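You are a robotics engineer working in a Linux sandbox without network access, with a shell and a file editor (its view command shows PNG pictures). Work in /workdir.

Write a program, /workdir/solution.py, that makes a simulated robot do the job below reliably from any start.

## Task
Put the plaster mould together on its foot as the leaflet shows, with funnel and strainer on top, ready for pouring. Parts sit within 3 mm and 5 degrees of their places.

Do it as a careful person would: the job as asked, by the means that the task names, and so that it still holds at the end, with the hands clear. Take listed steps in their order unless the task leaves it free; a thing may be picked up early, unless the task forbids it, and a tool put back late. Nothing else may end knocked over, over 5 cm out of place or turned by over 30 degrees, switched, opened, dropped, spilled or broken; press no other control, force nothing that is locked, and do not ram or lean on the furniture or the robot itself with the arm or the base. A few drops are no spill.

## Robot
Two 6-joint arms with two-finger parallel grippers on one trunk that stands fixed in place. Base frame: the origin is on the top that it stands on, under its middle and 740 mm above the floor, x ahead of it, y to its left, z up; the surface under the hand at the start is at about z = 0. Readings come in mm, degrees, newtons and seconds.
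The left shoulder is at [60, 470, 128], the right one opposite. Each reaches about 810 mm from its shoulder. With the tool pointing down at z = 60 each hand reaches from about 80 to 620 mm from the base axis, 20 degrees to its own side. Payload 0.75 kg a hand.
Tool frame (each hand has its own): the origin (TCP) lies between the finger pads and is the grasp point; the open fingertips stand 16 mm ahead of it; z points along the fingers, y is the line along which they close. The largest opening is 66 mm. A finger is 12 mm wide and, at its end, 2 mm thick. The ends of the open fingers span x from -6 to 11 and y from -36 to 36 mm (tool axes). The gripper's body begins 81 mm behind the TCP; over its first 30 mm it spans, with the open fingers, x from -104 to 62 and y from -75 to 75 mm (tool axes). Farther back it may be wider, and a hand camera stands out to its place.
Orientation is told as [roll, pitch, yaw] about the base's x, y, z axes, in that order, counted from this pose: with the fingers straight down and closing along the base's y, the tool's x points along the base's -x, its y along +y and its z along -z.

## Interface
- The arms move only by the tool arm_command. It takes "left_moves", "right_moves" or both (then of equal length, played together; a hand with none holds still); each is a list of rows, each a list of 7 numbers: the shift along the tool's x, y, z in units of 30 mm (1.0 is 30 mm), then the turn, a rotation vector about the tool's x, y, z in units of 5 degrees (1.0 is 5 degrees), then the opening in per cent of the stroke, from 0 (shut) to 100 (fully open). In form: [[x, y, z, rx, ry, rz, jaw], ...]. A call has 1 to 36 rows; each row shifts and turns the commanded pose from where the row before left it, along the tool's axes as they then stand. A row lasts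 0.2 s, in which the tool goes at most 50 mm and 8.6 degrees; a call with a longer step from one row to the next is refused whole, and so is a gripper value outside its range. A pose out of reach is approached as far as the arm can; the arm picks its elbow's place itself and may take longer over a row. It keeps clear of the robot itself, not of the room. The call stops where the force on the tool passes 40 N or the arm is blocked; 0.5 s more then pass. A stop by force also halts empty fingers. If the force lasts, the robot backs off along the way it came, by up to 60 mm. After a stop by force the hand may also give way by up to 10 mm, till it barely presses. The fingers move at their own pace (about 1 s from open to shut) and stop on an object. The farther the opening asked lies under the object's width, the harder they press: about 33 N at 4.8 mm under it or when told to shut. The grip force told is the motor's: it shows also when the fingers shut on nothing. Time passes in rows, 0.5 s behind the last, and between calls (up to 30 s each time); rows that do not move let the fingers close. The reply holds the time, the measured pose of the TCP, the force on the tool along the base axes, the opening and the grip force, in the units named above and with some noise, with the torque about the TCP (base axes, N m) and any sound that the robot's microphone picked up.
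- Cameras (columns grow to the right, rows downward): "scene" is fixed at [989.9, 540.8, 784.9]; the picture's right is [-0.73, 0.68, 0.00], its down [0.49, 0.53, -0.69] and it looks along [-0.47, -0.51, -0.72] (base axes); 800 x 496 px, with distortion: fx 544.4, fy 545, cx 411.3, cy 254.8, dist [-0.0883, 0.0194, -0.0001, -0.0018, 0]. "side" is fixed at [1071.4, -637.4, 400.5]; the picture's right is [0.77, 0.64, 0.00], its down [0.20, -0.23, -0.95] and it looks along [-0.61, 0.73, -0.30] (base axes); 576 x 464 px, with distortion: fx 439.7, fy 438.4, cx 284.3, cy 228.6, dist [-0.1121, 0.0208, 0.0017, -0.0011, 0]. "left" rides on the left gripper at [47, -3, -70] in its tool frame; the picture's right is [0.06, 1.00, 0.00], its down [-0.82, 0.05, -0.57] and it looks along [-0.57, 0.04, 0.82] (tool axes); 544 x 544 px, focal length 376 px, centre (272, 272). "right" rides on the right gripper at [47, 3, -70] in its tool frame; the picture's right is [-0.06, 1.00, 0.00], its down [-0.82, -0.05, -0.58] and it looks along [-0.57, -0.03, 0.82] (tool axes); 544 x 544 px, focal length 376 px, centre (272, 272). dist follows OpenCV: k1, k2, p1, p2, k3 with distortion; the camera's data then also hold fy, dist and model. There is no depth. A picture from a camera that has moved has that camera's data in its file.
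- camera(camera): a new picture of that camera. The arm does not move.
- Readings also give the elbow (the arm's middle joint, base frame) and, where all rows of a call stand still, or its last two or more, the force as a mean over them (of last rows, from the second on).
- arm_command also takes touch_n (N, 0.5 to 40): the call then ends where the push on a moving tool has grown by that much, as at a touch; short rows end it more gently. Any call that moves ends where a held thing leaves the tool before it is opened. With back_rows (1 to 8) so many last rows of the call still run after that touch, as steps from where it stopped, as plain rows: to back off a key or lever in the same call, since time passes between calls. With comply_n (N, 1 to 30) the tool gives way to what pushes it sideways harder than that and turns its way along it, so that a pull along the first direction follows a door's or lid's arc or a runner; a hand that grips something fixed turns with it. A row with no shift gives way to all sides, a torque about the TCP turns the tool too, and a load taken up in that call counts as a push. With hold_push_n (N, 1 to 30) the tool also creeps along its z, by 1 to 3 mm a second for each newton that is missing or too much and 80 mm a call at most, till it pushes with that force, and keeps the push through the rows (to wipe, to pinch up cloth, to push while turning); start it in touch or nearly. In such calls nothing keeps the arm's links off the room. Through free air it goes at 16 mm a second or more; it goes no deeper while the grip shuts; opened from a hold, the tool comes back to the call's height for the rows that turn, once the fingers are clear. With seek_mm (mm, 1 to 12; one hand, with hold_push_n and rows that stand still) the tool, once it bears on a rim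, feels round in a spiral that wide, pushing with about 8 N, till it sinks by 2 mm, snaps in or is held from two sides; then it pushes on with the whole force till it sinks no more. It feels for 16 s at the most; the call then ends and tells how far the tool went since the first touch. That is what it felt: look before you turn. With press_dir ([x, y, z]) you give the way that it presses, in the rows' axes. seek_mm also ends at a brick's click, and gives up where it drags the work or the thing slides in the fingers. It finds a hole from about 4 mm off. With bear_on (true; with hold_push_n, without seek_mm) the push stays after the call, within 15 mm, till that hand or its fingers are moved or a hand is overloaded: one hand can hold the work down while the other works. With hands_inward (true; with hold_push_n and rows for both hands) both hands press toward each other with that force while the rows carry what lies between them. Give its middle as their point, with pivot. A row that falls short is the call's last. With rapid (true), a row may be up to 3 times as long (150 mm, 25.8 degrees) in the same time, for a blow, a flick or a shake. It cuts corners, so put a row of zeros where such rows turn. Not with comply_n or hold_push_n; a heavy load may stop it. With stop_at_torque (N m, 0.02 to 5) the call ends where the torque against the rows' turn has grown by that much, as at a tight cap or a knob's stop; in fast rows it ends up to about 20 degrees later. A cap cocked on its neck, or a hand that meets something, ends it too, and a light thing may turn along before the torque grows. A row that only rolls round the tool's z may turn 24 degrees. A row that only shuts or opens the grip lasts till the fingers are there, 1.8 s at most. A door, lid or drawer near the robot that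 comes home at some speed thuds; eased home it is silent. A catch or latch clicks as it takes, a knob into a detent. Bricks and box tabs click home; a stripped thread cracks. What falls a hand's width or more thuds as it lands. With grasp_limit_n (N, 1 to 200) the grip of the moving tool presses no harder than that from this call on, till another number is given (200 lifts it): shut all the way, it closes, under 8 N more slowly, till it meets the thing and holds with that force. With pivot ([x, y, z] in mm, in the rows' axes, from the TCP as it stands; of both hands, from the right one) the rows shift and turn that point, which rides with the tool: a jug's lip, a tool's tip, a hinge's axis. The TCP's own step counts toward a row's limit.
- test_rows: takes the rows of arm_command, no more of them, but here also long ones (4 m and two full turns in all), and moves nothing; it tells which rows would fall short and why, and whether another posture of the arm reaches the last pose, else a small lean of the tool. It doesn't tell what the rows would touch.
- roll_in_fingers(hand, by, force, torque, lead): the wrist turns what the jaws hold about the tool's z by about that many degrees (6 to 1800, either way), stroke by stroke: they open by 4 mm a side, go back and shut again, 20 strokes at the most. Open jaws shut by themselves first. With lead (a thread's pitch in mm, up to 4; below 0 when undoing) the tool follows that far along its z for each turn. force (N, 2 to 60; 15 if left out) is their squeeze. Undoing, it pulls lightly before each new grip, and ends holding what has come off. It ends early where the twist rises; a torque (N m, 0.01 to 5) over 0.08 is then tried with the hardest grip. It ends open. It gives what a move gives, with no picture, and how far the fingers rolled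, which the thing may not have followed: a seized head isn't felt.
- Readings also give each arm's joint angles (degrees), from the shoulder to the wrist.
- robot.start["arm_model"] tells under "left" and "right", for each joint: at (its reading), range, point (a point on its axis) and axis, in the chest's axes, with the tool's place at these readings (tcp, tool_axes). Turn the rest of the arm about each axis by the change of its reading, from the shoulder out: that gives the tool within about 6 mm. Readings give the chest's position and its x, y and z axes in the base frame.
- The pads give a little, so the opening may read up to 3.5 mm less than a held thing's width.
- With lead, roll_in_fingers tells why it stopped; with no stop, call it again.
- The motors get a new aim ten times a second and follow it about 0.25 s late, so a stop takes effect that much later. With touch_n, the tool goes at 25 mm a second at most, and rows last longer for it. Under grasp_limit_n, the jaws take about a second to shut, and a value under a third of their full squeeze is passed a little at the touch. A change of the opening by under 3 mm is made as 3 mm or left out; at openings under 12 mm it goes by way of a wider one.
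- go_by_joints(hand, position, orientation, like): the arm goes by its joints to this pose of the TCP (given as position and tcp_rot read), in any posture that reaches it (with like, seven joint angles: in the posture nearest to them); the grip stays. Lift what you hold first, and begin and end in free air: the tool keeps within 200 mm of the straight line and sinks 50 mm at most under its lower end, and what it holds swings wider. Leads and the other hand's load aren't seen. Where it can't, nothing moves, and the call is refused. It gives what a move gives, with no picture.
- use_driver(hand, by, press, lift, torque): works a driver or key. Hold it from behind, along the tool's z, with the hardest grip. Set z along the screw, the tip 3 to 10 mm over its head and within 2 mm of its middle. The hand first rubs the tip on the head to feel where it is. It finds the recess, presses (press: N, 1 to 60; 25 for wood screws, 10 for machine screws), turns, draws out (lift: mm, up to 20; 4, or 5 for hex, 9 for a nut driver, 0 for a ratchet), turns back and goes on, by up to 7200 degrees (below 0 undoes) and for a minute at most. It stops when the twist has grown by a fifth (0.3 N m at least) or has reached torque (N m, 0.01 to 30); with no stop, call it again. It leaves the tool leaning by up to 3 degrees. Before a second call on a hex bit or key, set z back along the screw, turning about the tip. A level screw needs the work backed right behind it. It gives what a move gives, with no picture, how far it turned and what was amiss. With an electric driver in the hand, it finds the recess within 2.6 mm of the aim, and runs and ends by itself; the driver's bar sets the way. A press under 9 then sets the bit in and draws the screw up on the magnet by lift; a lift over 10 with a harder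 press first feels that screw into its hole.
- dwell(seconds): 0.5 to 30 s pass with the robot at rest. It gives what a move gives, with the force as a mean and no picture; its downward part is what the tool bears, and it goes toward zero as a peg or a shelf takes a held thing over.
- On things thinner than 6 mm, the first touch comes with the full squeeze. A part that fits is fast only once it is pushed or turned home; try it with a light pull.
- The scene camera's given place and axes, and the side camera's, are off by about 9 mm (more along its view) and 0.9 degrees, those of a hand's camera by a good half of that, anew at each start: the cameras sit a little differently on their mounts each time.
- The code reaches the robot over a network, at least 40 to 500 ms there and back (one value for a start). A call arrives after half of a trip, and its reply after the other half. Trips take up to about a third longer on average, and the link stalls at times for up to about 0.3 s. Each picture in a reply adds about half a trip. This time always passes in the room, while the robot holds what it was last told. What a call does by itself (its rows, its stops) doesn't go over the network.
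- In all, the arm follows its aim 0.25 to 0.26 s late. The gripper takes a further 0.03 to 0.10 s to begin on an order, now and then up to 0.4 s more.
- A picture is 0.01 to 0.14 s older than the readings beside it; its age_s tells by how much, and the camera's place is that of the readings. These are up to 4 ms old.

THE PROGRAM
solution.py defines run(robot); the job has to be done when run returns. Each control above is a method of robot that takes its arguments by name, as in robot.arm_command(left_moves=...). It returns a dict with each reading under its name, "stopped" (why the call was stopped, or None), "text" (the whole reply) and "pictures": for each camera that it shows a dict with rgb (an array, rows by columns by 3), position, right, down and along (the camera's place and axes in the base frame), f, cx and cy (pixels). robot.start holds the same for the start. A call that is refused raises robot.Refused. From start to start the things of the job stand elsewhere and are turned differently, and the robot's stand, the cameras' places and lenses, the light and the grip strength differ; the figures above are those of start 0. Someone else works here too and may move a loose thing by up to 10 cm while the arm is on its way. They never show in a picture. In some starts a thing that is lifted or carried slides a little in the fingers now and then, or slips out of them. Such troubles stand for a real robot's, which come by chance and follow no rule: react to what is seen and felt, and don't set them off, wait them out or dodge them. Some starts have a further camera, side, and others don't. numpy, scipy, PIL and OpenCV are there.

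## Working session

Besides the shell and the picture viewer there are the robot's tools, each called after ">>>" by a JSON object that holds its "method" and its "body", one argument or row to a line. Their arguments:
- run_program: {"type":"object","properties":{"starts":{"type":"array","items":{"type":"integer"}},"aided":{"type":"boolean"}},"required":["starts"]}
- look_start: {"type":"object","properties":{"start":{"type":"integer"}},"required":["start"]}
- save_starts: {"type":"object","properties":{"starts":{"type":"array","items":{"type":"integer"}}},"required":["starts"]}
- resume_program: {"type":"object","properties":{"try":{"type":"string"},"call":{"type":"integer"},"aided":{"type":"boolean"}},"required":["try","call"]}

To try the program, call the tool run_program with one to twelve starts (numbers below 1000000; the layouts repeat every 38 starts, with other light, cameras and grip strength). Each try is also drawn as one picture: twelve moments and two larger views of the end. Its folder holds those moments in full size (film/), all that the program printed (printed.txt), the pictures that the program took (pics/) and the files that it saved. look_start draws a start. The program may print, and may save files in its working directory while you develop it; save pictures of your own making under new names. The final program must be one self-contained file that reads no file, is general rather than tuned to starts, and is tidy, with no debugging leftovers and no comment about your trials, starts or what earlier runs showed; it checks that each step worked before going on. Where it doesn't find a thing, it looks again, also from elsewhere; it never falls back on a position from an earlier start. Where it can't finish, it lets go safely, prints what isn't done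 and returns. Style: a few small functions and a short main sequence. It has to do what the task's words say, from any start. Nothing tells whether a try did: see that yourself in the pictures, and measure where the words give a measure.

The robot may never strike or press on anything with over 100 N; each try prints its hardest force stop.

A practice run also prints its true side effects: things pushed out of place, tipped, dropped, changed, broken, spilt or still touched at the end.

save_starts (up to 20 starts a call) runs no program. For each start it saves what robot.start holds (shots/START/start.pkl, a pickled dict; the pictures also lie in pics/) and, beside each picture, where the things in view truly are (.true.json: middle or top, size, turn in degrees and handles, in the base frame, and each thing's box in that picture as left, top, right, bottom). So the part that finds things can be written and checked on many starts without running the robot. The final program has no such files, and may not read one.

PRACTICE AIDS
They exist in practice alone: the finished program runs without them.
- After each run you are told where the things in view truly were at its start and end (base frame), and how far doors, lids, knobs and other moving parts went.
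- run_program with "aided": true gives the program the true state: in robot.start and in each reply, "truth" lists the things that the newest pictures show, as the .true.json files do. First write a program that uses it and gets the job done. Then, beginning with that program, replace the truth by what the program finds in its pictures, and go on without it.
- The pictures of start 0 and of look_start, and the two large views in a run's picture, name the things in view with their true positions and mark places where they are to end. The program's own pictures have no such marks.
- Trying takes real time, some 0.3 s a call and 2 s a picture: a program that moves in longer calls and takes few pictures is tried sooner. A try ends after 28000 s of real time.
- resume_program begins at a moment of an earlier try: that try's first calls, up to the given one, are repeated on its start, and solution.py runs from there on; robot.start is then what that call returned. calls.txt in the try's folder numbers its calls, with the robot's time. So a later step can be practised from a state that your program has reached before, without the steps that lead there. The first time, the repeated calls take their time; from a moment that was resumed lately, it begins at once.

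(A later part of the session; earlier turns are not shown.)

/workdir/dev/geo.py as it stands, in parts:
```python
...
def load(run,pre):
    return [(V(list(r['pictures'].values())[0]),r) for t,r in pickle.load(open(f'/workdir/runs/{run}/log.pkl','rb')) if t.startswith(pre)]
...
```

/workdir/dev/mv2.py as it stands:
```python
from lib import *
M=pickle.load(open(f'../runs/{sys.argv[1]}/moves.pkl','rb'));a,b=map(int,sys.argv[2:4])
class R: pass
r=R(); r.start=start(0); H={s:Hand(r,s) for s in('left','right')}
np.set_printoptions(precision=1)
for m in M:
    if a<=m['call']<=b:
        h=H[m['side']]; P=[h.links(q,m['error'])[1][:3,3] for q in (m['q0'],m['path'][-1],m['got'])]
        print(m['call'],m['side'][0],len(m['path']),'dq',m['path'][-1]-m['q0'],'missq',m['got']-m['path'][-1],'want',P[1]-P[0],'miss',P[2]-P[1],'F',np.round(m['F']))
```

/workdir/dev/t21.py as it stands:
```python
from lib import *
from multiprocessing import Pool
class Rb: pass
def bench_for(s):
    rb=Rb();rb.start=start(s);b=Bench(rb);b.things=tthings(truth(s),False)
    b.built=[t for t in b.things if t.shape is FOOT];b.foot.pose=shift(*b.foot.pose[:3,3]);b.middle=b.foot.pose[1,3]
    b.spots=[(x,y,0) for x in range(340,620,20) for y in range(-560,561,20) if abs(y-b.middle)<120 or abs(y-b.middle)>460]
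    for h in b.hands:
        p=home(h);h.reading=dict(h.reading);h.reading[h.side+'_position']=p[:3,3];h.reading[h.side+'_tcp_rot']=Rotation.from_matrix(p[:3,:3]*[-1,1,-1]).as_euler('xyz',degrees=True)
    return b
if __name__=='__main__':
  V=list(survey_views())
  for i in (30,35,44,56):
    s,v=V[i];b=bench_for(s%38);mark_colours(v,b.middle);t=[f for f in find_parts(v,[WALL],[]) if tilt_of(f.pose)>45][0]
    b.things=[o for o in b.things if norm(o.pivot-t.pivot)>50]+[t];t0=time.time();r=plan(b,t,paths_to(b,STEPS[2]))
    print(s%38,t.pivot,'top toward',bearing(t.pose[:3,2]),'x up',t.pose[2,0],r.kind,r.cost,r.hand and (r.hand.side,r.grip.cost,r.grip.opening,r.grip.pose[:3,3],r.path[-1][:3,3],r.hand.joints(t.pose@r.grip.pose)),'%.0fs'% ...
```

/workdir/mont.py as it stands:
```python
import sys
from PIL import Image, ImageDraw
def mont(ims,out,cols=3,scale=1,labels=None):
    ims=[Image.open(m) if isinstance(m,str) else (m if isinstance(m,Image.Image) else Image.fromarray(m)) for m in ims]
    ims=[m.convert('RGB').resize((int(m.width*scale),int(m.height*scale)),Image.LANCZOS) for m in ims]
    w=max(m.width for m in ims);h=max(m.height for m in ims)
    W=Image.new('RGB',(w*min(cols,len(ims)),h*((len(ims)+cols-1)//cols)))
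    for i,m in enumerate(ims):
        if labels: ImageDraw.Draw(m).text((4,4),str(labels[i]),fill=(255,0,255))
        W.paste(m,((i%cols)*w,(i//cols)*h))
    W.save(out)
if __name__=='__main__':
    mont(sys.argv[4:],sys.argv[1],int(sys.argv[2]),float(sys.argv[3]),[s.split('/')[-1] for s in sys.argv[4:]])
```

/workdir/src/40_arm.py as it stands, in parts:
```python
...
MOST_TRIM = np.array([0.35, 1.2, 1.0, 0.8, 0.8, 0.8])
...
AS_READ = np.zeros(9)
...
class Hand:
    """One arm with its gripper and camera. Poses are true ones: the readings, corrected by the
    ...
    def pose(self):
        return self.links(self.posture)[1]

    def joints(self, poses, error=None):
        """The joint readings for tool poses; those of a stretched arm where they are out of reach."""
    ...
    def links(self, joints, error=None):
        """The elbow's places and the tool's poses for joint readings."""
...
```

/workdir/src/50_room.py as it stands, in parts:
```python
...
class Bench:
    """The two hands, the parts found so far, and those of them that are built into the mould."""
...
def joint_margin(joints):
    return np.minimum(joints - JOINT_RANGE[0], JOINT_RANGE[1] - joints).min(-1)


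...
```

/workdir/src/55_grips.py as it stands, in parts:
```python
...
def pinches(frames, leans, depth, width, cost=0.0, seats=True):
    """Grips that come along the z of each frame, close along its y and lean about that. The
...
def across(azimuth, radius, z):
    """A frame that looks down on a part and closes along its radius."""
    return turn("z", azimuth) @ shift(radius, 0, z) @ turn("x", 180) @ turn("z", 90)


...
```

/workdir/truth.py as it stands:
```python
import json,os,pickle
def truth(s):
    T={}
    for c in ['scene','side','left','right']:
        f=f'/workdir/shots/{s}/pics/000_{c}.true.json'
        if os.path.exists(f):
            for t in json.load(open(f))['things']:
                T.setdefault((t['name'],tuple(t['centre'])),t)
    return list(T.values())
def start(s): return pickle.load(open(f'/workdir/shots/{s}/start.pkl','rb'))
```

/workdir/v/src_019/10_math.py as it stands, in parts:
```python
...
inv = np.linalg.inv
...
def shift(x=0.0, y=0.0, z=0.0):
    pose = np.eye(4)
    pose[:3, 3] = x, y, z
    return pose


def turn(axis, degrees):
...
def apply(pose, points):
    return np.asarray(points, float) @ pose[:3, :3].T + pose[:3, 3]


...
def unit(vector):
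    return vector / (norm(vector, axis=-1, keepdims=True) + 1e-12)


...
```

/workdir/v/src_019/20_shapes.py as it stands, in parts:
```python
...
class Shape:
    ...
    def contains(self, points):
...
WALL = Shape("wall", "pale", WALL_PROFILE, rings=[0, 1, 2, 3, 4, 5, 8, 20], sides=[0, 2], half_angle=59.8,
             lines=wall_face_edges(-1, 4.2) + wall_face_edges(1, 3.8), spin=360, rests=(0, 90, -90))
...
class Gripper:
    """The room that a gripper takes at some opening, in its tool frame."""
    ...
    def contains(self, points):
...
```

```bash
cd /workdir/dev; python mv2.py 020_start19 664 694 | head -20; python - <<'E'
from lib import *
import glob
np.set_printoptions(precision=1,suppress=True,linewidth=200)
M=pickle.load(open('../runs/020_start19/moves.pkl','rb'))
for m in M:
    if 664<=m['call']<=680 and m['side']=='right':
        print(m['call'],'want',m['path'][-1],'got',m['got'],'q',m['q'],'err',m['error'])
# J3 miss as function of wanted J3
rows=[]
for f in glob.glob('../runs/0[12]*/moves.pkl'):
    for m in pickle.load(open(f,'rb')):
        if 'got' in m and 'q' in m and len(m['path'][-1])==6: rows.append((m['path'][-1][2],m['got'][2]-m['path'][-1][2],m['got'][1]-m['path'][-1][1],m['side']=='right'))
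rows=np.array(rows)
for lo in range(14,70,3):
    s=rows[(rows[:,0]>=lo)&(rows[:,0]<lo+3)]
    if len(s): print(lo,len(s),np.percentile(s[:,1],[10,50,90]),np.percentile(s[:,2],[10,50,90]))
E
```

```text
664 l 10 dq [ -3.2 -24.5  42.7 -18.5 -35.9  10.2] missq [-0.  -0.1  0.1 -0.1 -0.1  0.1] want [-25.6  45.9   7.9] miss [-0.5  0.   0.7] F [12. -6. -4.]
667 r 8 dq [ 5.3 -3.   5.5 -1.5 -4.6  3.3] missq [-0.2  0.5  0.8  0.1 -0.3  0.1] want [-37.   36.6   0.2] miss [  0.5  -2.7 -10.3] F [21. 14. -1.]
668 r 4 dq [ 0.2 -0.5 -0.8 -0.1  0.3 -0.1] missq [-0.3  0.   1.3  0.3 -0.3  0. ] want [-0.5  2.7 10.3] miss [-0.7 -3.2 -7.6] F [ 1.  0. -8.]
669 r 3 dq [ 0.3 -0.  -1.3 -0.3  0.3 -0. ] missq [-0.2 -0.   1.5  0.2 -0.4  0.1] want [0.7 3.2 7.6] miss [-0.8 -3.8 -8.8] F [ 0.  0. -4.]
671 r 3 dq [ 0.4  0.2 -1.1 -0.3  0.   0.1] missq [-0.3 -0.2  1.1  0.3 -0.1 -0.1] want [0.2 4.2 4.5] miss [-0.7 -3.3 -4.4] F [-10.  -7.  -3.]
672 r 3 dq [ 0.3  0.2 -1.1 -0.3  0.1  0.1] missq [-0.3 -0.1  1.3  0.4 -0.2 -0.3] want [0.7 3.3 4.4] miss [-1.1 -3.4 -6.1] F [-2. -2. -1.]
673 r 3 dq [ 0.3  0.1 -1.3 -0.4  0.2  0.3] missq [-0.3 -0.1  1.4  0.3 -0.  -0.1] want [1.1 3.4 6.1] miss [-1.9 -4.  -7.9] F [-15. -11.  -4.]
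675 r 3 dq [ 0.2  0.2 -1.7 -0.3  0.3  0.2] missq [-0.3 -0.2  1.7  0.5 -0.3 -0.2] want [2.  3.8 7.9] miss [-2.  -3.8 -7.5] F [-16. -12.  -4.]
676 r 3 dq [ 0.3  0.2 -1.7 -0.5  0.3  0.2] missq [-0.3 -0.1  1.5  0.4  0.2  0. ] want [2.  3.8 7.5] miss [-2.7 -4.1 -8.8] F [-15. -12.  -4.]
677 r 4 dq [ 0.3  0.1 -1.5 -0.4 -0.2 -0. ] missq [-0.2  0.   1.   0.1 -0.2 -0.1] want [2.7 4.1 8.8] miss [-0.3 -3.1 -6.8] F [5. 3. 1.]
679 r 3 dq [ 0.2  0.1 -1.3 -0.2  0.4  0.2] missq [-0.2 -0.2  1.8  0.2 -0.3 -0.1] want [0.5 3.2 6.7] miss [-2.1 -3.9 -8.8] F [-9. -7. -2.]
680 r 3 dq [ 0.2  0.2 -1.8 -0.2  0.3  0.1] missq [-0.2 -0.1  1.6  0.2  0.1 -0. ] want [2.1 3.9 8.8] miss [-2.5 -4.6 -9.1] F [-13. -10.  -3.]
681 r 4 dq [ 0.2  0.1 -1.6 -0.2 -0.1  0. ] missq [-0.3 -0.   1.5  0.3  0.1 -0.1] want [2.5 4.6 9.1] miss [-2.  -4.7 -9.1] F [-16. -13.  -4.]
683 r 4 dq [ 0.4  0.5 -2.6 -0.8  1.   0.5] missq [-0.4 -0.1  1.7  0.5 -0.  -0.2] want [1.9 4.7 9.2] miss [-2.2 -4.8 -9.1] F [-16. -13.  -4.]
684 r 4 dq [ 0.4  0.1 -1.7 -0.5  0.   0.2] missq [-0.3 -0.1  1.6  0.5 -0.  -0. ] want [2.2 4.8 9.1] miss [-1.9 -4.5 -9.2] F [-16. -11.  -4.]
685 r 4 dq [ 0.3  0.1 -1.6 -0.5  0.   0. ] missq [-0.3 -0.1  1.6  0.4  0.  -0.3] want [1.9 4.5 9.2] miss [-2.4 -4.5 -9.3] F [-11.  -7.  -4.]
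687 r 4 dq [ 0.3  1.1 -3.7 -0.9  1.8  1.1] missq [-0.3  0.   1.4  0.3  0.3 -0.1] want [2.6 4.9 9.3] miss [-2.2 -4.6 -9. ] F [-17. -13.  -4.]
688 r 4 dq [ 0.3 -0.  -1.4 -0.3 -0.3  0.1] missq [-0.4  0.   1.4  0.5 -0.1 -0.2] want [2.2 4.6 9. ] miss [-1.2 -4.2 -8.7] F [-5. -4. -6.]
689 r 3 dq [ 0.4 -0.  -1.4 -0.5  0.1  0.2] missq [-0.3  0.1  1.2  0.3  0.1 -0. ] want [1.2 4.2 8.7] miss [-1.4 -4.2 -8.9] F [11.  9.  0.]
691 r 4 dq [ 0.3  0.2 -1.9 -0.4  0.5  0.1] missq [-0.3  0.2  1.   0.1  0.2  0.2] want [1.4 4.  9.1] miss [-1.  -3.9 -9.1] F [-16. -13.  -5.]
667 want [ 38.   43.5  48.5  25.6  61.7 -52.5] got [ 37.8  43.9  49.3  25.7  61.4 -52.3] q [ 37.8  44.    0.   49.4  25.7  61.3 -52.4] err [-0.4 -0.4  0.3  2.1  2.  -0.7  1.4 -0.9  0.8]
668 want [ 38.   43.5  48.5  25.6  61.7 -52.5] got [ 37.8  43.5  49.8  25.9  61.4 -52.4] q [ 37.8  43.6   0.   49.6  25.8  61.5 -52.4] err [-0.4 -0.4  0.3  2.1  2.  -0.7  1.4 -0.9  0.8]
669 want [ 38.   43.5  48.5  25.6  61.7 -52.5] got [ 37.8  43.4  50.   25.7  61.3 -52.3] q [ 37.8  43.6   0.   49.8  25.7  61.4 -52.4] err [-0.4 -0.4  0.3  2.1  2.  -0.7  1.4 -0.9  0.8]
671 want [ 38.1  43.6  48.9  25.5  61.3 -52.2] got [ 37.9  43.4  50.   25.8  61.2 -52.3] q [ 37.9  43.6   0.   49.8  25.7  61.3 -52.3] err [-0.4 -0.4  0.3  2.1  2.  -0.7  1.4 -0.9  0.8]
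672 want [ 38.1  43.6  48.9  25.5  61.3 -52.2] got [ 37.9  43.5  50.2  25.9  61.2 -52.5] q [ 37.9  43.6   0.   50.   25.7  61.2 -52.5] err [-0.4 -0.4  0.3  2.1  2.  -0.7  1.4 -0.9  0.8]
673 want [ 38.1  43.6  48.9  25.5  61.3 -52.2] got [ 37.9  43.5  50.3  25.8  61.3 -52.4] q [ 37.9  43.6   0.   50.3  25.7  61.2 -52.4] err [-0.4 -0.4  0.3  2.1  2.  -0.7  1.4 -0.9  0.8]
675 want [ 38.1  43.8  48.6  25.4  61.6 -52.2] got [ 37.8  43.5  50.3  25.9  61.3 -52.4] q [ 37.9  43.7   0.   50.2  25.8  61.4 -52.3] err [-0.4 -0.4  0.3  2.1  2.  -0.7  1.4 -0.9  0.8]
676 want [ 38.1  43.8  48.6  25.4  61.6 -52.2] got [ 37.9  43.7  50.1  25.8  61.8 -52.2] q [ 37.9  43.8   0.   50.1  25.8  61.7 -52.2] err [-0.4 -0.4  0.3  2.1  2.  -0.7  1.4 -0.9  0.8]
677 want [ 38.1  43.8  48.6  25.4  61.6 -52.2] got [ 37.9  43.8  49.7  25.6  61.4 -52.3] q [ 37.9  43.8   0.   49.7  25.6  61.3 -52.3] err [-0.4 -0.4  0.3  2.1  2.  -0.7  1.4 -0.9  0.8]
679 want [ 38.1  43.9  48.4  25.4  61.8 -52.1] got [ 37.9  43.7  50.1  25.6  61.5 -52.2] q [ 37.9  43.8   0.   50.   25.5  61.5 -52.3] err [-0.4 -0.4  0.3  2.1  2.  -0.7  1.4 -0.9  0.8]
680 want [ 38.1  43.9  48.4  25.4  61.8 -52.1] got [ 37.9  43.8  49.9  25.5  61.9 -52.2] q [ 37.9  43.9   0.   49.9  25.5  61.9 -52.2] err [-0.4 -0.4  0.3  2.1  2.  -0.7  1.4 -0.9  0.8]
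20 1 [-1.3 -1.3 -1.3] [0.6 0.6 0.6]
23 4 [-0.4  0.8  4.3] [-1.5 -0.2  0.2]
26 7 [-1.5 -0.4  0.4] [0.1 0.6 0.7]
29 27 [-1.2 -0.3  2. ] [-0.6  0.2  0.7]
32 38 [-1.3 -0.3  3.2] [-0.9  0.4  1. ]
35 48 [-0.8  0.3  4.2] [-1.3 -0.2  0.6]
38 123 [-1.1 -0.   2.6] [-0.9  0.1  0.8]
41 184 [-0.9  0.1  2.1] [-0.5  0.   0.6]
44 232 [-0.8 -0.1  2.3] [-0.5  0.1  0.6]
47 342 [-0.6  0.2  2.5] [-0.5 -0.   0.5]
50 367 [-0.6  0.   2.3] [-0.4  0.   0.5]
53 344 [-0.5  0.   1.6] [-0.3  0.   0.5]
56 365 [-0.6 -0.   1.1] [-0.4  0.   0.4]
59 431 [-0.5  0.1  1.8] [-0.3 -0.   0.3]
62 375 [-0.5  0.1  1.6] [-0.4  0.   0.6]
65 418 [-0.5 -0.   0.5] [-0.4 -0.   0.4]
68 416 [-0.5 -0.   0.6] [-0.4 -0.   0.3]
```

```bash
cd /workdir/dev; cat > t25.py <<'E'
from lib import *
import glob
np.set_printoptions(precision=2,suppress=True,linewidth=200)
class R: pass
r=R(); r.start=start(0); H={s:Hand(r,s) for s in('left','right')}
for f in sorted(glob.glob('../runs/0[12][089]_*/moves.pkl')):
    M=pickle.load(open(f,'rb'))
    for side in H:
        h=H[side]; rows=[]
        for m in M[:250]:
            if m['side']!=side or 'aim' not in m: continue
            dq=m['path'][-1]-m['q0']
            a=h.joints(m['aim'],AS_READ); g=h.joints(m['read'],AS_READ)
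            el,P=h.links(g,AS_READ)
            out=unit(np.r_[(P[:3,3]-h.shoulder)[:2],0])
            com=apply(P,(0,0,-100))
            rows.append([*(g-a),*dq,(com-el)@out/400,(com-h.shoulder)@out/600,m['load'] is not None,len(m['path'])])
        rows=np.array(rows)
        if len(rows)<15: continue
        s=''
        for j,lev in ((1,13),(2,12)):
            ok=abs(rows[:,6+j])>3
            A=np.c_[np.ones(ok.sum()),np.sign(rows[ok,6+j]),rows[ok,lev]-0.8,rows[ok,14]]
            c,*_=np.linalg.lstsq(A,rows[ok,j],rcond=None)
            s+=' J%d n%d %s sd %.2f |'%(j+1,ok.sum(),c,(rows[ok,j]-A@c).std())
        print(f.split('/')[2],side[0],s)
E
python t25.py
```

```text
018_start10 r  J2 n28 [ 0.37 -0.58  2.23  0.54] sd 0.28 | J3 n25 [-0.17 -0.36  0.76 -0.05] sd 0.37 |
019_start1 l  J2 n26 [ 0.5  -0.4   0.07 -0.08] sd 0.66 | J3 n37 [ 0.06 -0.23  1.68 -0.19] sd 0.65 |
019_start1 r  J2 n27 [-0.15 -0.52  1.32  0.01] sd 0.33 | J3 n36 [ 0.32 -0.17 -1.12  0.06] sd 0.31 |
019_start10 l  J2 n21 [ 0.22 -0.78  2.79  0.19] sd 0.41 | J3 n31 [-0.12 -0.29  0.99 -0.57] sd 0.36 |
019_start10 r  J2 n31 [ 0.24 -0.52  1.85  0.01] sd 0.58 | J3 n41 [-0.11 -0.26 -0.47 -0.33] sd 0.38 |
019_start16 l  J2 n39 [ 1.   -0.97  3.12  0.18] sd 0.74 | J3 n49 [-0.35 -0.32 -0.53 -0.24] sd 0.60 |
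019_start16 r  J2 n39 [ 0.27 -0.54  1.56 -0.19] sd 0.48 | J3 n44 [ 0.09 -0.37  0.85 -0.29] sd 0.52 |
019_start19 l  J2 n26 [ 0.04 -0.6   2.26  0.  ] sd 0.17 | J3 n24 [ 0.39 -0.22  4.49  0.  ] sd 0.27 |
019_start19 r  J2 n71 [-0.41 -0.35  0.71  0.65] sd 0.83 | J3 n71 [ 1.01 -0.79  1.35 -1.38] sd 1.43 |
019_start2 l  J2 n29 [ 0.7  -0.65  1.93 -0.41] sd 0.43 | J3 n37 [ 0.3  -0.32 -1.58 -0.09] sd 0.40 |
019_start2 r  J2 n24 [ 0.24 -0.72  2.86  0.07] sd 0.41 | J3 n34 [ 0.2  -0.45  0.43 -0.29] sd 0.54 |
019_start34 l  J2 n33 [ 0.41 -0.65  1.94 -0.25] sd 0.54 | J3 n46 [ 0.05 -0.28  0.6  -0.22] sd 0.31 |
019_start34 r  J2 n31 [ 0.43 -0.65  2.09  0.26] sd 0.22 | J3 n41 [ 0.14 -0.34  2.37 -0.09] sd 0.35 |
019_start4 l  J2 n32 [ 0.48 -0.6   1.8  -0.33] sd 0.49 | J3 n39 [-0.28 -0.25 -0.17 -0.78] sd 0.61 |
019_start4 r  J2 n34 [ 0.32 -0.61  1.8   0.28] sd 0.57 | J3 n43 [-0.15 -0.29  1.83 -0.4 ] sd 0.38 |
019_start5 l  J2 n25 [ 0.39 -0.57  1.86 -0.72] sd 0.46 | J3 n28 [ 0.27 -0.3  -1.15  0.07] sd 0.36 |
019_start5 r  J2 n24 [ 0.16 -0.52  2.21 -0.51] sd 0.31 | J3 n32 [ 0.23 -0.31  1.43 -0.02] sd 0.32 |
020_start11 l  J2 n23 [ 0.55 -0.72  2.33  0.01] sd 0.39 | J3 n22 [-0.17 -0.25 -1.43 -0.89] sd 0.47 |
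020_start11 r  J2 n24 [ 0.48 -0.7   2.58  0.22] sd 0.37 | J3 n29 [-0.1  -0.25  1.   -0.38] sd 0.33 |
020_start16 l  J2 n20 [ 0.58 -0.78  2.88 -0.1 ] sd 0.20 | J3 n21 [-0.29 -0.14  1.56 -0.58] sd 0.25 |
020_start16 r  J2 n53 [ 0.32 -0.65  2.1  -0.08] sd 0.58 | J3 n45 [-0.02 -0.37  0.71 -0.2 ] sd 0.40 |
020_start18 l  J2 n27 [ 0.65 -0.49  1.05 -0.28] sd 0.51 | J3 n40 [-0.17 -0.3   0.76 -0.11] sd 0.35 |
020_start18 r  J2 n29 [ 0.05 -0.57  1.8   0.38] sd 0.32 | J3 n36 [-0.13 -0.07 -0.41 -0.13] sd 0.48 |
020_start19 r  J2 n55 [ 0.24 -0.63  1.56 -0.46] sd 0.37 | J3 n91 [ 0.66 -0.38  3.76  0.04] sd 0.36 |
020_start6 r  J2 n30 [ 0.51 -0.69  2.95 -0.1 ] sd 0.42 | J3 n89 [-0.05 -0.4  -0.15 -0.19] sd 0.48 |
020_start7 l  J2 n11 [ 0.5  -0.72  3.18  0.11] sd 0.46 | J3 n13 [-0.08 -0.27 -0.32 -0.69] sd 0.40 |
020_start7 r  J2 n35 [ 0.3  -0.58  1.55 -0.1 ] sd 0.45 | J3 n88 [-0.12 -0.43  1.53  0.03] sd 0.41 |
```

```bash
cd /workdir/dev; cat > t26.py <<'E'
from lib import *
import glob
np.set_printoptions(precision=2,suppress=True,linewidth=200)
for f in sorted(glob.glob('../runs/0[12][89 0]_*/moves.pkl')):
    M=pickle.load(open(f,'rb'))[:260]
    for side in ('left','right'):
        T=np.array([m['trim'] for m in M if m['side']==side]); 
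        if len(T)<20: continue
        print(f.split('/')[2],side[0],len(T),'lo',(T<=-MOST_TRIM+1e-3).mean(0),'hi',(T>=MOST_TRIM-1e-3).mean(0))
E
python t26.py
```

```text
018_start10 r 77 lo [0. 0. 0. 0. 0. 0.] hi [0. 0. 0. 0. 0. 0.]
019_start1 l 93 lo [0.02 0.   0.   0.   0.   0.11] hi [0.   0.   0.   0.11 0.   0.  ]
019_start1 r 71 lo [0.   0.   0.   0.01 0.   0.  ] hi [0.04 0.   0.   0.   0.   0.  ]
019_start10 l 66 lo [0. 0. 0. 0. 0. 0.] hi [0. 0. 0. 0. 0. 0.]
019_start10 r 75 lo [0.   0.   0.   0.01 0.01 0.  ] hi [0.04 0.   0.04 0.   0.   0.  ]
019_start16 l 154 lo [0.14 0.4  0.   0.   0.   0.12] hi [0.   0.   0.1  0.25 0.   0.  ]
019_start16 r 79 lo [0.   0.   0.   0.08 0.   0.  ] hi [0.01 0.   0.   0.01 0.01 0.03]
019_start19 l 30 lo [0.03 0.   0.   0.   0.   0.  ] hi [0.03 0.2  0.   0.03 0.   0.  ]
019_start19 r 230 lo [0.59 0.   0.4  0.   0.   0.36] hi [0.01 0.48 0.   0.5  0.39 0.06]
019_start2 l 95 lo [0.   0.   0.   0.   0.   0.06] hi [0.01 0.   0.   0.07 0.02 0.  ]
019_start2 r 68 lo [0. 0. 0. 0. 0. 0.] hi [0.03 0.   0.01 0.03 0.   0.  ]
019_start34 l 97 lo [0.03 0.01 0.   0.   0.   0.  ] hi [0.   0.   0.   0.13 0.   0.  ]
019_start34 r 75 lo [0. 0. 0. 0. 0. 0.] hi [0.04 0.   0.   0.08 0.   0.  ]
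019_start4 l 90 lo [0. 0. 0. 0. 0. 0.] hi [0.  0.  0.1 0.  0.  0. ]
019_start4 r 82 lo [0.   0.   0.   0.07 0.   0.  ] hi [0.11 0.   0.05 0.   0.   0.02]
019_start5 l 69 lo [0.01 0.   0.   0.   0.   0.  ] hi [0. 0. 0. 0. 0. 0.]
019_start5 r 77 lo [0. 0. 0. 0. 0. 0.] hi [0.05 0.   0.   0.   0.   0.  ]
020_start11 l 56 lo [0.04 0.   0.   0.   0.   0.  ] hi [0.   0.   0.12 0.   0.   0.  ]
020_start11 r 56 lo [0.   0.   0.   0.05 0.   0.  ] hi [0.02 0.   0.   0.   0.   0.  ]
020_start16 l 56 lo [0.02 0.   0.   0.   0.   0.  ] hi [0.   0.   0.02 0.05 0.   0.  ]
020_start16 r 173 lo [0.01 0.   0.   0.05 0.   0.  ] hi [0.01 0.   0.   0.   0.   0.  ]
020_start18 l 84 lo [0.02 0.   0.   0.   0.   0.  ] hi [0. 0. 0. 0. 0. 0.]
020_start18 r 67 lo [0. 0. 0. 0. 0. 0.] hi [0.07 0.   0.03 0.   0.   0.  ]
020_start19 r 256 lo [0.   0.   0.04 0.86 0.   0.  ] hi [0.54 0.   0.   0.   0.08 0.2 ]
020_start6 r 255 lo [0.   0.   0.   0.02 0.   0.  ] hi [0.01 0.   0.01 0.   0.   0.  ]
020_start7 r 241 lo [0. 0. 0. 0. 0. 0.] hi [0.01 0.   0.04 0.   0.   0.02]
```

```bash
cd /workdir/dev; cat > t27.py <<'E'
from lib import *
class R: pass
r=R(); r.start=start(0); b=Bench(r)
np.set_printoptions(precision=0)
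seat=shift(470,-10,20)
skin=np.vstack([apply(turn('z',a),WALL.skin) for a in (120,240)])
def drop(g):
    for h in np.arange(-4,9,0.5):
        if not Gripper(g.width,0).contains(apply(inv(g.held)@shift(z=-h),skin)).any(): return h
    return 9
h=b.hands[1]
for dep in ('f',9,8):
  print('depth',dep)
  for az in (0,-7,-14,-21):
    row=[]
    for lean in (24,30,36,42):
        best=None
        for sgn in (1,-1):
            gs=pinches([across(az,30.6,83)],(sgn*lean,),11.5-(lean/27)**2 if dep=='f' else dep,33)
            js=[h.joints(np.array([p@g.pose for p in (seat@shift(48,-34,28),seat@shift(14,0,20),seat@shift(0,0,18))])) for g in gs]
            if best is None or js[0][:,2].min()>best[0]: best=(js[0][:,2].min(),' J3 %2.0f '%js[0][:,2].min()+' '.join('%s%4.1f/m%3.0f'%('c' if g.pose[2,0]<0 else 'b',drop(g),joint_margin(j).min()) for g,j in zip(gs,js)))
        row.append('L%d'%lean+best[1])
    print(' az%3d'%az,' | '.join(row))
E
python t27.py
```

```text
depth f
 az  0 L24 J3 21 b-2.0/m-15 c-4.0/m-15 | L30 J3 21 b 0.5/m-15 c-4.0/m-15 | L36 J3 24 c-2.0/m-12 b 2.5/m -6 | L42 J3 38 c 0.5/m  2 b 4.5/m  5
 az -7 L24 J3 21 b-3.5/m-15 c-4.0/m-15 | L30 J3 21 c-3.5/m-15 b 1.5/m -7 | L36 J3 38 c-1.0/m  2 b 3.5/m  6 | L42 J3 48 c 1.5/m 12 b 5.0/m 15
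 az-14 L24 J3 21 b-4.0/m-15 c-4.0/m-15 | L30 J3 35 c-3.0/m -1 b 1.5/m  4 | L36 J3 47 c-1.0/m 11 b 3.5/m 14 | L42 J3 56 c 1.5/m 20 b 5.5/m 22
 az-21 L24 J3 25 c-4.0/m-11 b 0.0/m -3 | L30 J3 43 c-2.5/m  7 b 1.5/m 11 | L36 J3 54 c-1.0/m 18 b 3.5/m 21 | L42 J3 62 c 1.5/m 26 b 5.5/m 28
depth 9
 az  0 L24 J3 21 b-3.0/m-15 c-4.0/m-15 | L30 J3 21 b 0.0/m-15 c-4.0/m-15 | L36 J3 24 c-2.5/m-12 b 2.0/m -6 | L42 J3 38 c 0.5/m  2 b 4.5/m  5
 az -7 L24 J3 21 b-4.0/m-15 c-4.0/m-15 | L30 J3 21 c-4.0/m-15 b 1.0/m -7 | L36 J3 39 c-1.0/m  3 b 3.0/m  6 | L42 J3 48 c 1.5/m 12 b 5.0/m 15
 az-14 L24 J3 21 b-4.0/m-15 c-4.0/m-15 | L30 J3 35 c-3.5/m -1 b 1.0/m  4 | L36 J3 47 c-1.0/m 11 b 3.0/m 14 | L42 J3 56 c 1.5/m 20 b 5.5/m 22
 az-21 L24 J3 25 c-4.0/m-11 b-1.0/m -3 | L30 J3 43 c-3.0/m  7 b 1.0/m 11 | L36 J3 54 c-1.0/m 18 b 3.5/m 21 | L42 J3 62 c 1.5/m 26 b 5.5/m 28
depth 8
 az  0 L24 J3 21 b-3.5/m-15 c-4.0/m-15 | L30 J3 21 b-0.5/m-15 c-4.0/m-15 | L36 J3 24 c-2.5/m-12 b 2.0/m -6 | L42 J3 38 c 0.0/m  2 b 4.0/m  5
 az -7 L24 J3 21 b-4.0/m-15 c-4.0/m-15 | L30 J3 21 c-4.0/m-15 b 0.5/m -7 | L36 J3 39 c-1.5/m  3 b 2.5/m  6 | L42 J3 48 c 1.0/m 12 b 5.0/m 15
 az-14 L24 J3 21 b-4.0/m-15 c-4.0/m-15 | L30 J3 35 c-4.0/m -1 b 0.5/m  4 | L36 J3 47 c-1.5/m 11 b 3.0/m 14 | L42 J3 56 c 1.0/m 20 b 5.0/m 22
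 az-21 L24 J3 25 c-4.0/m-11 b-1.5/m -3 | L30 J3 43 c-3.0/m  7 b 0.5/m 11 | L36 J3 54 c-1.5/m 18 b 3.0/m 21 | L42 J3 62 c 1.0/m 26 b 5.0/m 28
```

```bash
cd /workdir; ls runs/020_start19 | head -20; ls runs/020_start19 | grep survey | head; python - <<'E'
import json
for s in (16,19,31,34):
    T=json.load(open(f'shots/{s}/pics/000_scene.true.json'))
    T=T if isinstance(T,list) else T.get('things',T)
    for t in T:
        if 'wall' in t['name'] or 'board' in t['name'] or 'table' in t['name']: print(s,{k:v for k,v in t.items() if k!='box'})
E
```

```text
calls.txt
d001_survey.jpg
d002_locate.jpg
d003_survey.jpg
d004_survey.jpg
d005_survey.jpg
d006_sight.jpg
d007_sight.jpg
d008_sight.jpg
d009_sight.jpg
d010_locate.jpg
d011_sight.jpg
d012_sight.jpg
d013_sight.jpg
d014_sight.jpg
d015_measure.jpg
d016_measure.jpg
d017_sight.jpg
d018_sight.jpg
d019_sight.jpg
d001_survey.jpg
d003_survey.jpg
d004_survey.jpg
d005_survey.jpg
d037_survey.jpg
d041_survey.jpg
d045_survey.jpg
d050_survey.jpg
d055_survey.jpg
d059_survey.jpg
16 {'name': 'mould wall', 'centre': [558.0, -479.0, 21.0], 'size': [76.0, 50.0, 90.0], 'yaw': 159.0, 'tilt': 90, 'foot_top_z': [-20.0, 62.0]}
16 {'name': 'mould wall', 'centre': [497.0, -249.0, 55.0], 'size': [76.0, 50.0, 90.0], 'yaw': -170.0, 'tilt': 0, 'foot_top_z': [10.0, 100.0]}
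16 {'name': 'mould wall', 'centre': [394.0, -347.0, 55.0], 'size': [76.0, 50.0, 90.0], 'yaw': 50.0, 'tilt': 0, 'foot_top_z': [10.0, 100.0]}
16 {'name': 'mould fittings board', 'centre': [495.0, 280.0, 5.0], 'size': [240.0, 320.0, 10.0], 'yaw': 90.0, 'tilt': 0, 'foot_top_z': [0.0, 10.0]}
16 {'name': 'mould wall board', 'centre': [495.0, -300.0, 5.0], 'size': [240.0, 320.0, 10.0], 'yaw': 90.0, 'tilt': 0, 'foot_top_z': [0.0, 10.0]}
19 {'name': 'mould wall', 'centre': [576.0, -484.0, 20.0], 'size': [76.0, 50.0, 90.0], 'yaw': 24.0, 'tilt': 89, 'foot_top_z': [-22.0, 61.0]}
19 {'name': 'mould wall', 'centre': [497.0, -249.0, 55.0], 'size': [76.0, 50.0, 90.0], 'yaw': -170.0, 'tilt': 0, 'foot_top_z': [10.0, 100.0]}
19 {'name': 'mould wall', 'centre': [394.0, -347.0, 55.0], 'size': [76.0, 50.0, 90.0], 'yaw': 50.0, 'tilt': 0, 'foot_top_z': [10.0, 100.0]}
19 {'name': 'mould fittings board', 'centre': [495.0, 280.0, 5.0], 'size': [240.0, 320.0, 10.0], 'yaw': 90.0, 'tilt': 0, 'foot_top_z': [0.0, 10.0]}
19 {'name': 'mould wall board', 'centre': [495.0, -300.0, 5.0], 'size': [240.0, 320.0, 10.0], 'yaw': 90.0, 'tilt': 0, 'foot_top_z': [0.0, 10.0]}
31 {'name': 'mould wall', 'centre': [567.0, -483.0, 20.0], 'size': [76.0, 50.0, 90.0], 'yaw': 1.0, 'tilt': 89, 'foot_top_z': [-22.0, 61.0]}
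31 {'name': 'mould wall', 'centre': [497.0, -249.0, 55.0], 'size': [76.0, 50.0, 90.0], 'yaw': -170.0, 'tilt': 0, 'foot_top_z': [10.0, 100.0]}
31 {'name': 'mould wall', 'centre': [394.0, -347.0, 55.0], 'size': [76.0, 50.0, 90.0], 'yaw': 50.0, 'tilt': 0, 'foot_top_z': [10.0, 100.0]}
31 {'name': 'mould fittings board', 'centre': [495.0, 280.0, 5.0], 'size': [240.0, 320.0, 10.0], 'yaw': 90.0, 'tilt': 0, 'foot_top_z': [0.0, 10.0]}
31 {'name': 'mould wall board', 'centre': [495.0, -300.0, 5.0], 'size': [240.0, 320.0, 10.0], 'yaw': 90.0, 'tilt': 0, 'foot_top_z': [0.0, 10.0]}
34 {'name': 'mould wall', 'centre': [544.0, -427.0, 20.0], 'size': [76.0, 50.0, 90.0], 'yaw': -31.0, 'tilt': 89, 'foot_top_z': [-22.0, 61.0]}
34 {'name': 'mould wall', 'centre': [497.0, -199.0, 55.0], 'size': [76.0, 50.0, 90.0], 'yaw': -170.0, 'tilt': 0, 'foot_top_z': [10.0, 100.0]}
34 {'name': 'mould wall', 'centre': [394.0, -297.0, 55.0], 'size': [76.0, 50.0, 90.0], 'yaw': 50.0, 'tilt': 0, 'foot_top_z': [10.0, 100.0]}
34 {'name': 'mould fittings board', 'centre': [495.0, 330.0, 5.0], 'size': [240.0, 320.0, 10.0], 'yaw': 90.0, 'tilt': 0, 'foot_top_z': [0.0, 10.0]}
34 {'name': 'mould wall board', 'centre': [495.0, -250.0, 5.0], 'size': [240.0, 320.0, 10.0], 'yaw': 90.0, 'tilt': 0, 'foot_top_z': [0.0, 10.0]}
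```

```bash
cd /workdir; python mont.py v/m.png 3 0.55 runs/020_start19/d005_survey.jpg runs/020_start19/d037_survey.jpg runs/020_start19/d036_sight.jpg && echo ok
```

```text
ok
```

View /workdir/v/m.png

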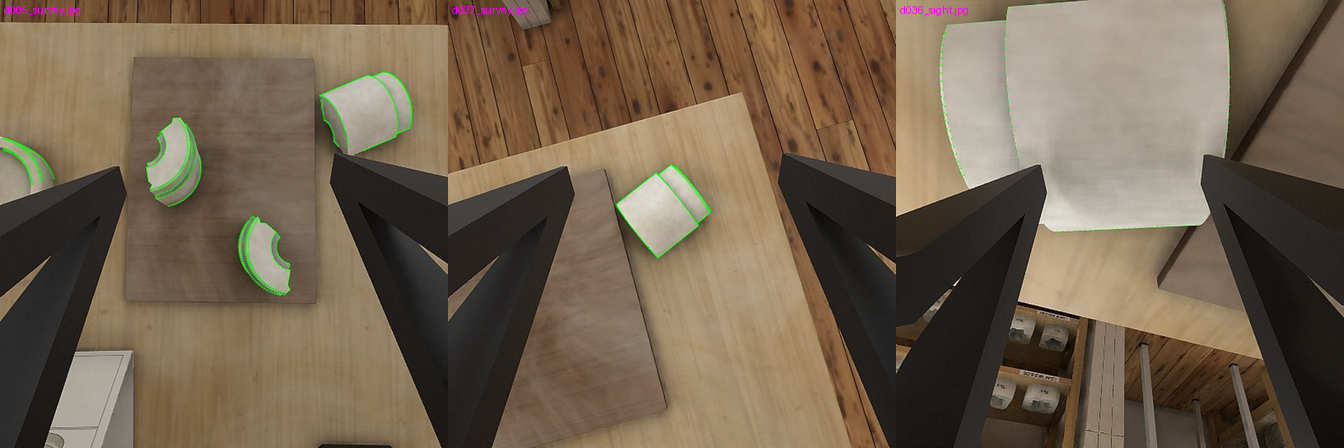

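```bash
cd /workdir; sed -n '/def mark_colours/,$p' src/35_find.py; cat src/10_math.py | sed -n 1,90p; cat dev/t22.py
```

```text
def mark_colours(view, middle):
    """Marks the free pixels, which show the work area clear of the fingers, those of them that are
    paler, bluer or redder than the wood, and which wood is the table's and which a board's."""
    grid = np.stack(np.meshgrid(*(np.arange(4, size, 8) for size in view.size)), -1)
    ground = view.ground(grid, 20)
    covered = hidden(ground.reshape(-1, 3), view.pose[:3, 3], grippers_in(view)).reshape(grid.shape[:2])
    free = ~grown(covered, 1) & ((ground[..., :2] > WORK_AREA[0]) & (ground[..., :2] < WORK_AREA[1])).all(-1)
    free &= (ground[..., 0] > LEAFLET_FRONT + 5) | (abs(ground[..., 1] - middle) > LEAFLET_HALF_WIDTH)
    view.free = cv2.resize(free.astype(np.uint8), view.size, interpolation=cv2.INTER_NEAREST) > 0
    log = np.log(cv2.GaussianBlur(view.smooth, (0, 0), 1) + 5)
    blue, red = (tint - np.median(tint[view.free]) for tint in (log[..., 2] - log[..., 0], log[..., 0] - log[..., 1]))
    masks = {"pale": (blue > 0.135) & (blue < 0.62), "blue": blue > 0.62, "red": red > 0.27}
    view.masks = {colour: mask & view.free for colour, mask in masks.items()}
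    wood = view.free & ~grown(masks["pale"] | masks["blue"] | masks["red"], 2)
    purple = cv2.GaussianBlur(log @ (0.4, -1, 0.53), (0, 0), 2)
    view.table = wood & (purple < np.percentile(purple[wood], 25) + 0.045)
    view.board = wood & ~view.table


def silhouette(view, thing):
    pixels = view.project(apply(thing.pose, thing.shape.skin))
    mask = np.zeros(view.rgb.shape[:2], bool)
    mask[tuple(np.round(pixels[view.shows(pixels, 0)]).astype(int).T[::-1])] = True
    return closed(mask, 3)


def in_plain_view(view, thing):
    pixels = view.project(apply(thing.pose, thing.shape.skin))
    return view.shows(pixels).all() and view.free[tuple(pixels.astype(int).T[::-1])].mean() > 0.9


def resting_things(shape):
    """The ways in which a shape may rest, the usual ones first, each with how likely it is."""
    for rest in shape.rests:
        for yaw in range(0, (shape.spin or 1) if abs(rest[2, 2]) > 0.99 else 360, 18):
            yield Thing(shape, shift(z=5) @ turn("z", yaw) @ rest, loose(shape)), 1 if rest is shape.rests[0] else 0.88


def explain(view, maps, seed, blob, shapes, known):
    """The resting part that best explains a blob of colour round a pixel, and how well."""
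    guesses = []
    for shape in shapes:
        for thing, likely in resting_things(shape):
            thing.pose = shift(*(view.ground(seed, thing.pivot[2]) - thing.pivot)) @ thing.pose
            edges = visible_edges(view, thing, known, every=2)
            if len(edges) > 30:
                reach = int(45 * view.focus[0] / norm(thing.pivot - view.pivot))
                _, best, _, place = cv2.minMaxLoc(edge_shifts(view, maps, [thing], [edges], reach))
                middle = view.ground(view.project(thing.pivot) + place - reach, thing.pivot[2])
                thing.pose = shift(*(middle - thing.pivot)) @ thing.pose
                guesses.append((best * overlap(view, thing, blob), likely, thing))
    results = [(0.0, None)]
    for _, likely, thing in sorted(guesses, key=lambda guess: -guess[0])[:8]:
        results.append((likely * track(view, [thing], thing, 6, known, tries=2) * overlap(view, thing, blob), thing))
    return max(results, key=lambda result: result[0])


def overlap(view, thing, blob):
    """How well a thing and a blob of its colour cover each other."""
    shown, mask = silhouette(view, thing) & view.free, view.masks[thing.shape.colour]
    return np.sqrt(grown(mask, 2)[shown].mean() * grown(shown, 2)[blob & mask].mean()) if shown.any() else 0.0


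def find_parts(view, shapes, known):
    """The parts of these shapes that are in plain view beside the known things."""
    found = []
    for colour, mask in view.masks.items():
        wanted = [shape for shape in shapes if shape.colour == colour]
        near = grown(mask, 4) | ~view.free
        maps = [cv2.GaussianBlur(layer * near - 0.5 * ~near, (0, 0), 1.5) for layer in edge_maps(view)]
        left = closed(mask, 50 if colour == "red" else 3)
        for thing in known:
            left &= ~grown(closed(silhouette(view, thing), 50), 6)
        for _ in range(8 if wanted else 0):
            _, depth, _, seed = cv2.minMaxLoc(cv2.distanceTransform(left.astype(np.uint8), cv2.DIST_L2, 3))
            if depth < 9:
                break
            blob = cv2.connectedComponents(left.astype(np.uint8))[1]
            blob = blob == blob[seed[::-1]]
            seed = np.clip(np.mean(np.nonzero(blob), 1)[::-1], np.subtract(seed, 30), np.add(seed, 30))
            merit, best = explain(view, maps, seed, blob, wanted, [*known, *found]) if mask[blob].any() else (0, None)
            if merit > 0.45 and in_plain_view(view, best):
                found.append(best)
                blob = grown(closed(silhouette(view, best), 50), 8)
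            left &= ~blob
    return found


def places_in(view, mask, spacing, outline):
    """The places of a grid on the table round which all points of the outline show in the mask."""
    places = np.mgrid[340:661:spacing, -560:561:spacing, 0:1].reshape(3, -1).T
    pixels = view.project(places[:, None] + outline)
    seen = view.shows(pixels).all(1)
    columns, rows = np.moveaxis(pixels[seen].astype(int), -1, 0)
    return {tuple(place) for place in places[seen][mask[rows, columns].mean(1) > 0.995]}


def bare_spots(view):
    """The places where the picture shows a hand's breadth of bare table."""
    return places_in(view, view.table, 20, np.vstack([ring(radius, 0, 180)[:, :3] for radius in (12, 30, 47)]))


def board_spots(view, old):
    """The places that a board covers, by the picture and the old ones that it does not show bare."""
    top = [(0, 0, BOARD_TOP)]
    return old - places_in(view, view.table, 10, top) | places_in(view, ~closed(~view.board, 6), 10, top)


"""Puts the plaster vase mould together on its foot, in the order of its leaflet.

Parts are found by fitting their edges to pictures. One hand carries a part while the
other hand's camera watches and steers it into place. Units: mm, degrees, newtons.
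"""
import copy
from collections import namedtuple

import cv2
import numpy as np
from scipy.linalg import block_diag
from scipy.spatial.transform import Rotation

# ---------------------------------------------------------------- poses

UP = np.array([0.0, 0.0, 1.0])
inv = np.linalg.inv
norm = np.linalg.norm


def shift(x=0.0, y=0.0, z=0.0):
    pose = np.eye(4)
    pose[:3, 3] = x, y, z
    return pose


def turn(axis, degrees):
    i, j = {"x": (1, 2), "y": (2, 0), "z": (0, 1)}[axis]
    pose = np.eye(4)
    pose[i, i] = pose[j, j] = np.cos(np.radians(degrees))
    pose[j, i] = np.sin(np.radians(degrees))
    pose[i, j] = -pose[j, i]
    return pose


def make_pose(axes, position):
    pose = shift(*position)
    pose[:3, :3] = axes
    return pose


def rotation(vector):
    return cv2.Rodrigues(np.radians(np.asarray(vector, float)))[0]


def rotation_vector(axes):
    return Rotation.from_matrix(axes[:3, :3]).as_rotvec(degrees=True)


def apply(pose, points):
    return np.asarray(points, float) @ pose[:3, :3].T + pose[:3, 3]


def nudged(pose, step, pivot):
    """The pose shifted by step[:3] and turned about the pivot by the rotation vector step[3:]."""
    axes = rotation(step[3:])
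    return make_pose(axes @ pose[:3, :3], axes @ (pose[:3, 3] - pivot) + pivot + step[:3])


def step_between(start, end, pivot):
    """The step with which nudged() turns start into end."""
    motion = end @ inv(start)
    return np.r_[apply(motion, pivot) - pivot, rotation_vector(motion)]


def doubt(*deviations):
    """The covariance of independent errors of these sizes."""
    return np.diag(np.square(deviations, dtype=float))


def unit(vector):
    return vector / (norm(vector, axis=-1, keepdims=True) + 1e-12)


def bearing(vector):
    return np.degrees(np.arctan2(vector[1], vector[0]))


def wrap(degrees, period=360):
    return (degrees + period / 2) % period - period / 2


def tilt_of(pose):
    return np.degrees(np.arccos(np.clip(pose[2, 2], -1, 1)))


from t21 import *
cv2.setNumThreads(1)
def setup(s,k=2):
    b=bench_for(s);W=[t for t in b.things if t.shape is WALL]
    for t,st in zip(W[:k],STEPS): t.pose=places(b,st)[0];t.step=st;b.built.append(t)
    return b,W[2]
def lie(t,rest,x,y,yaw,z=0): t.pose=shift(x,y,z)@turn('z',yaw)@t.shape.rests[rest]
def job(a):
    s,rest,x,y,yaw=a;b,t=setup(s);lie(t,rest,x,y,yaw,10*(170<abs(y-b.middle)<410));r=plan(b,t,paths_to(b,STEPS[2]))
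    return '.' if not r.hand else ('?' if r.cost>=20 else r.kind[0].upper() if r.hand.side=='left' else r.kind[0])
if __name__=='__main__':
    b,t=setup(19);lie(t,2,577,-482,114);print(bearing(t.pose[:3,2]));r=plan(b,t,paths_to(b,STEPS[2]));print(r.kind,r.cost,r.hand and (r.hand.side,r.path[-1][:3,3]))
    h=b.hands[1]
    for g in GRIPS[WALL][-4:]: print(h.joints(t.pose@g.pose),h.joints(t.pose@g.pose@shift(z=-45)))
    P=Pool(2)
    for x,y in [(577,-482),(400,-350),(520,-230),(620,-330),(380,-120),(470,-125),(560,-110)]:
        print(x,y,[''.join(P.map(job,[(10,rest,x,y,yaw) for yaw in range(0,360,30)])) for rest in (1,2)],flush=True)
```

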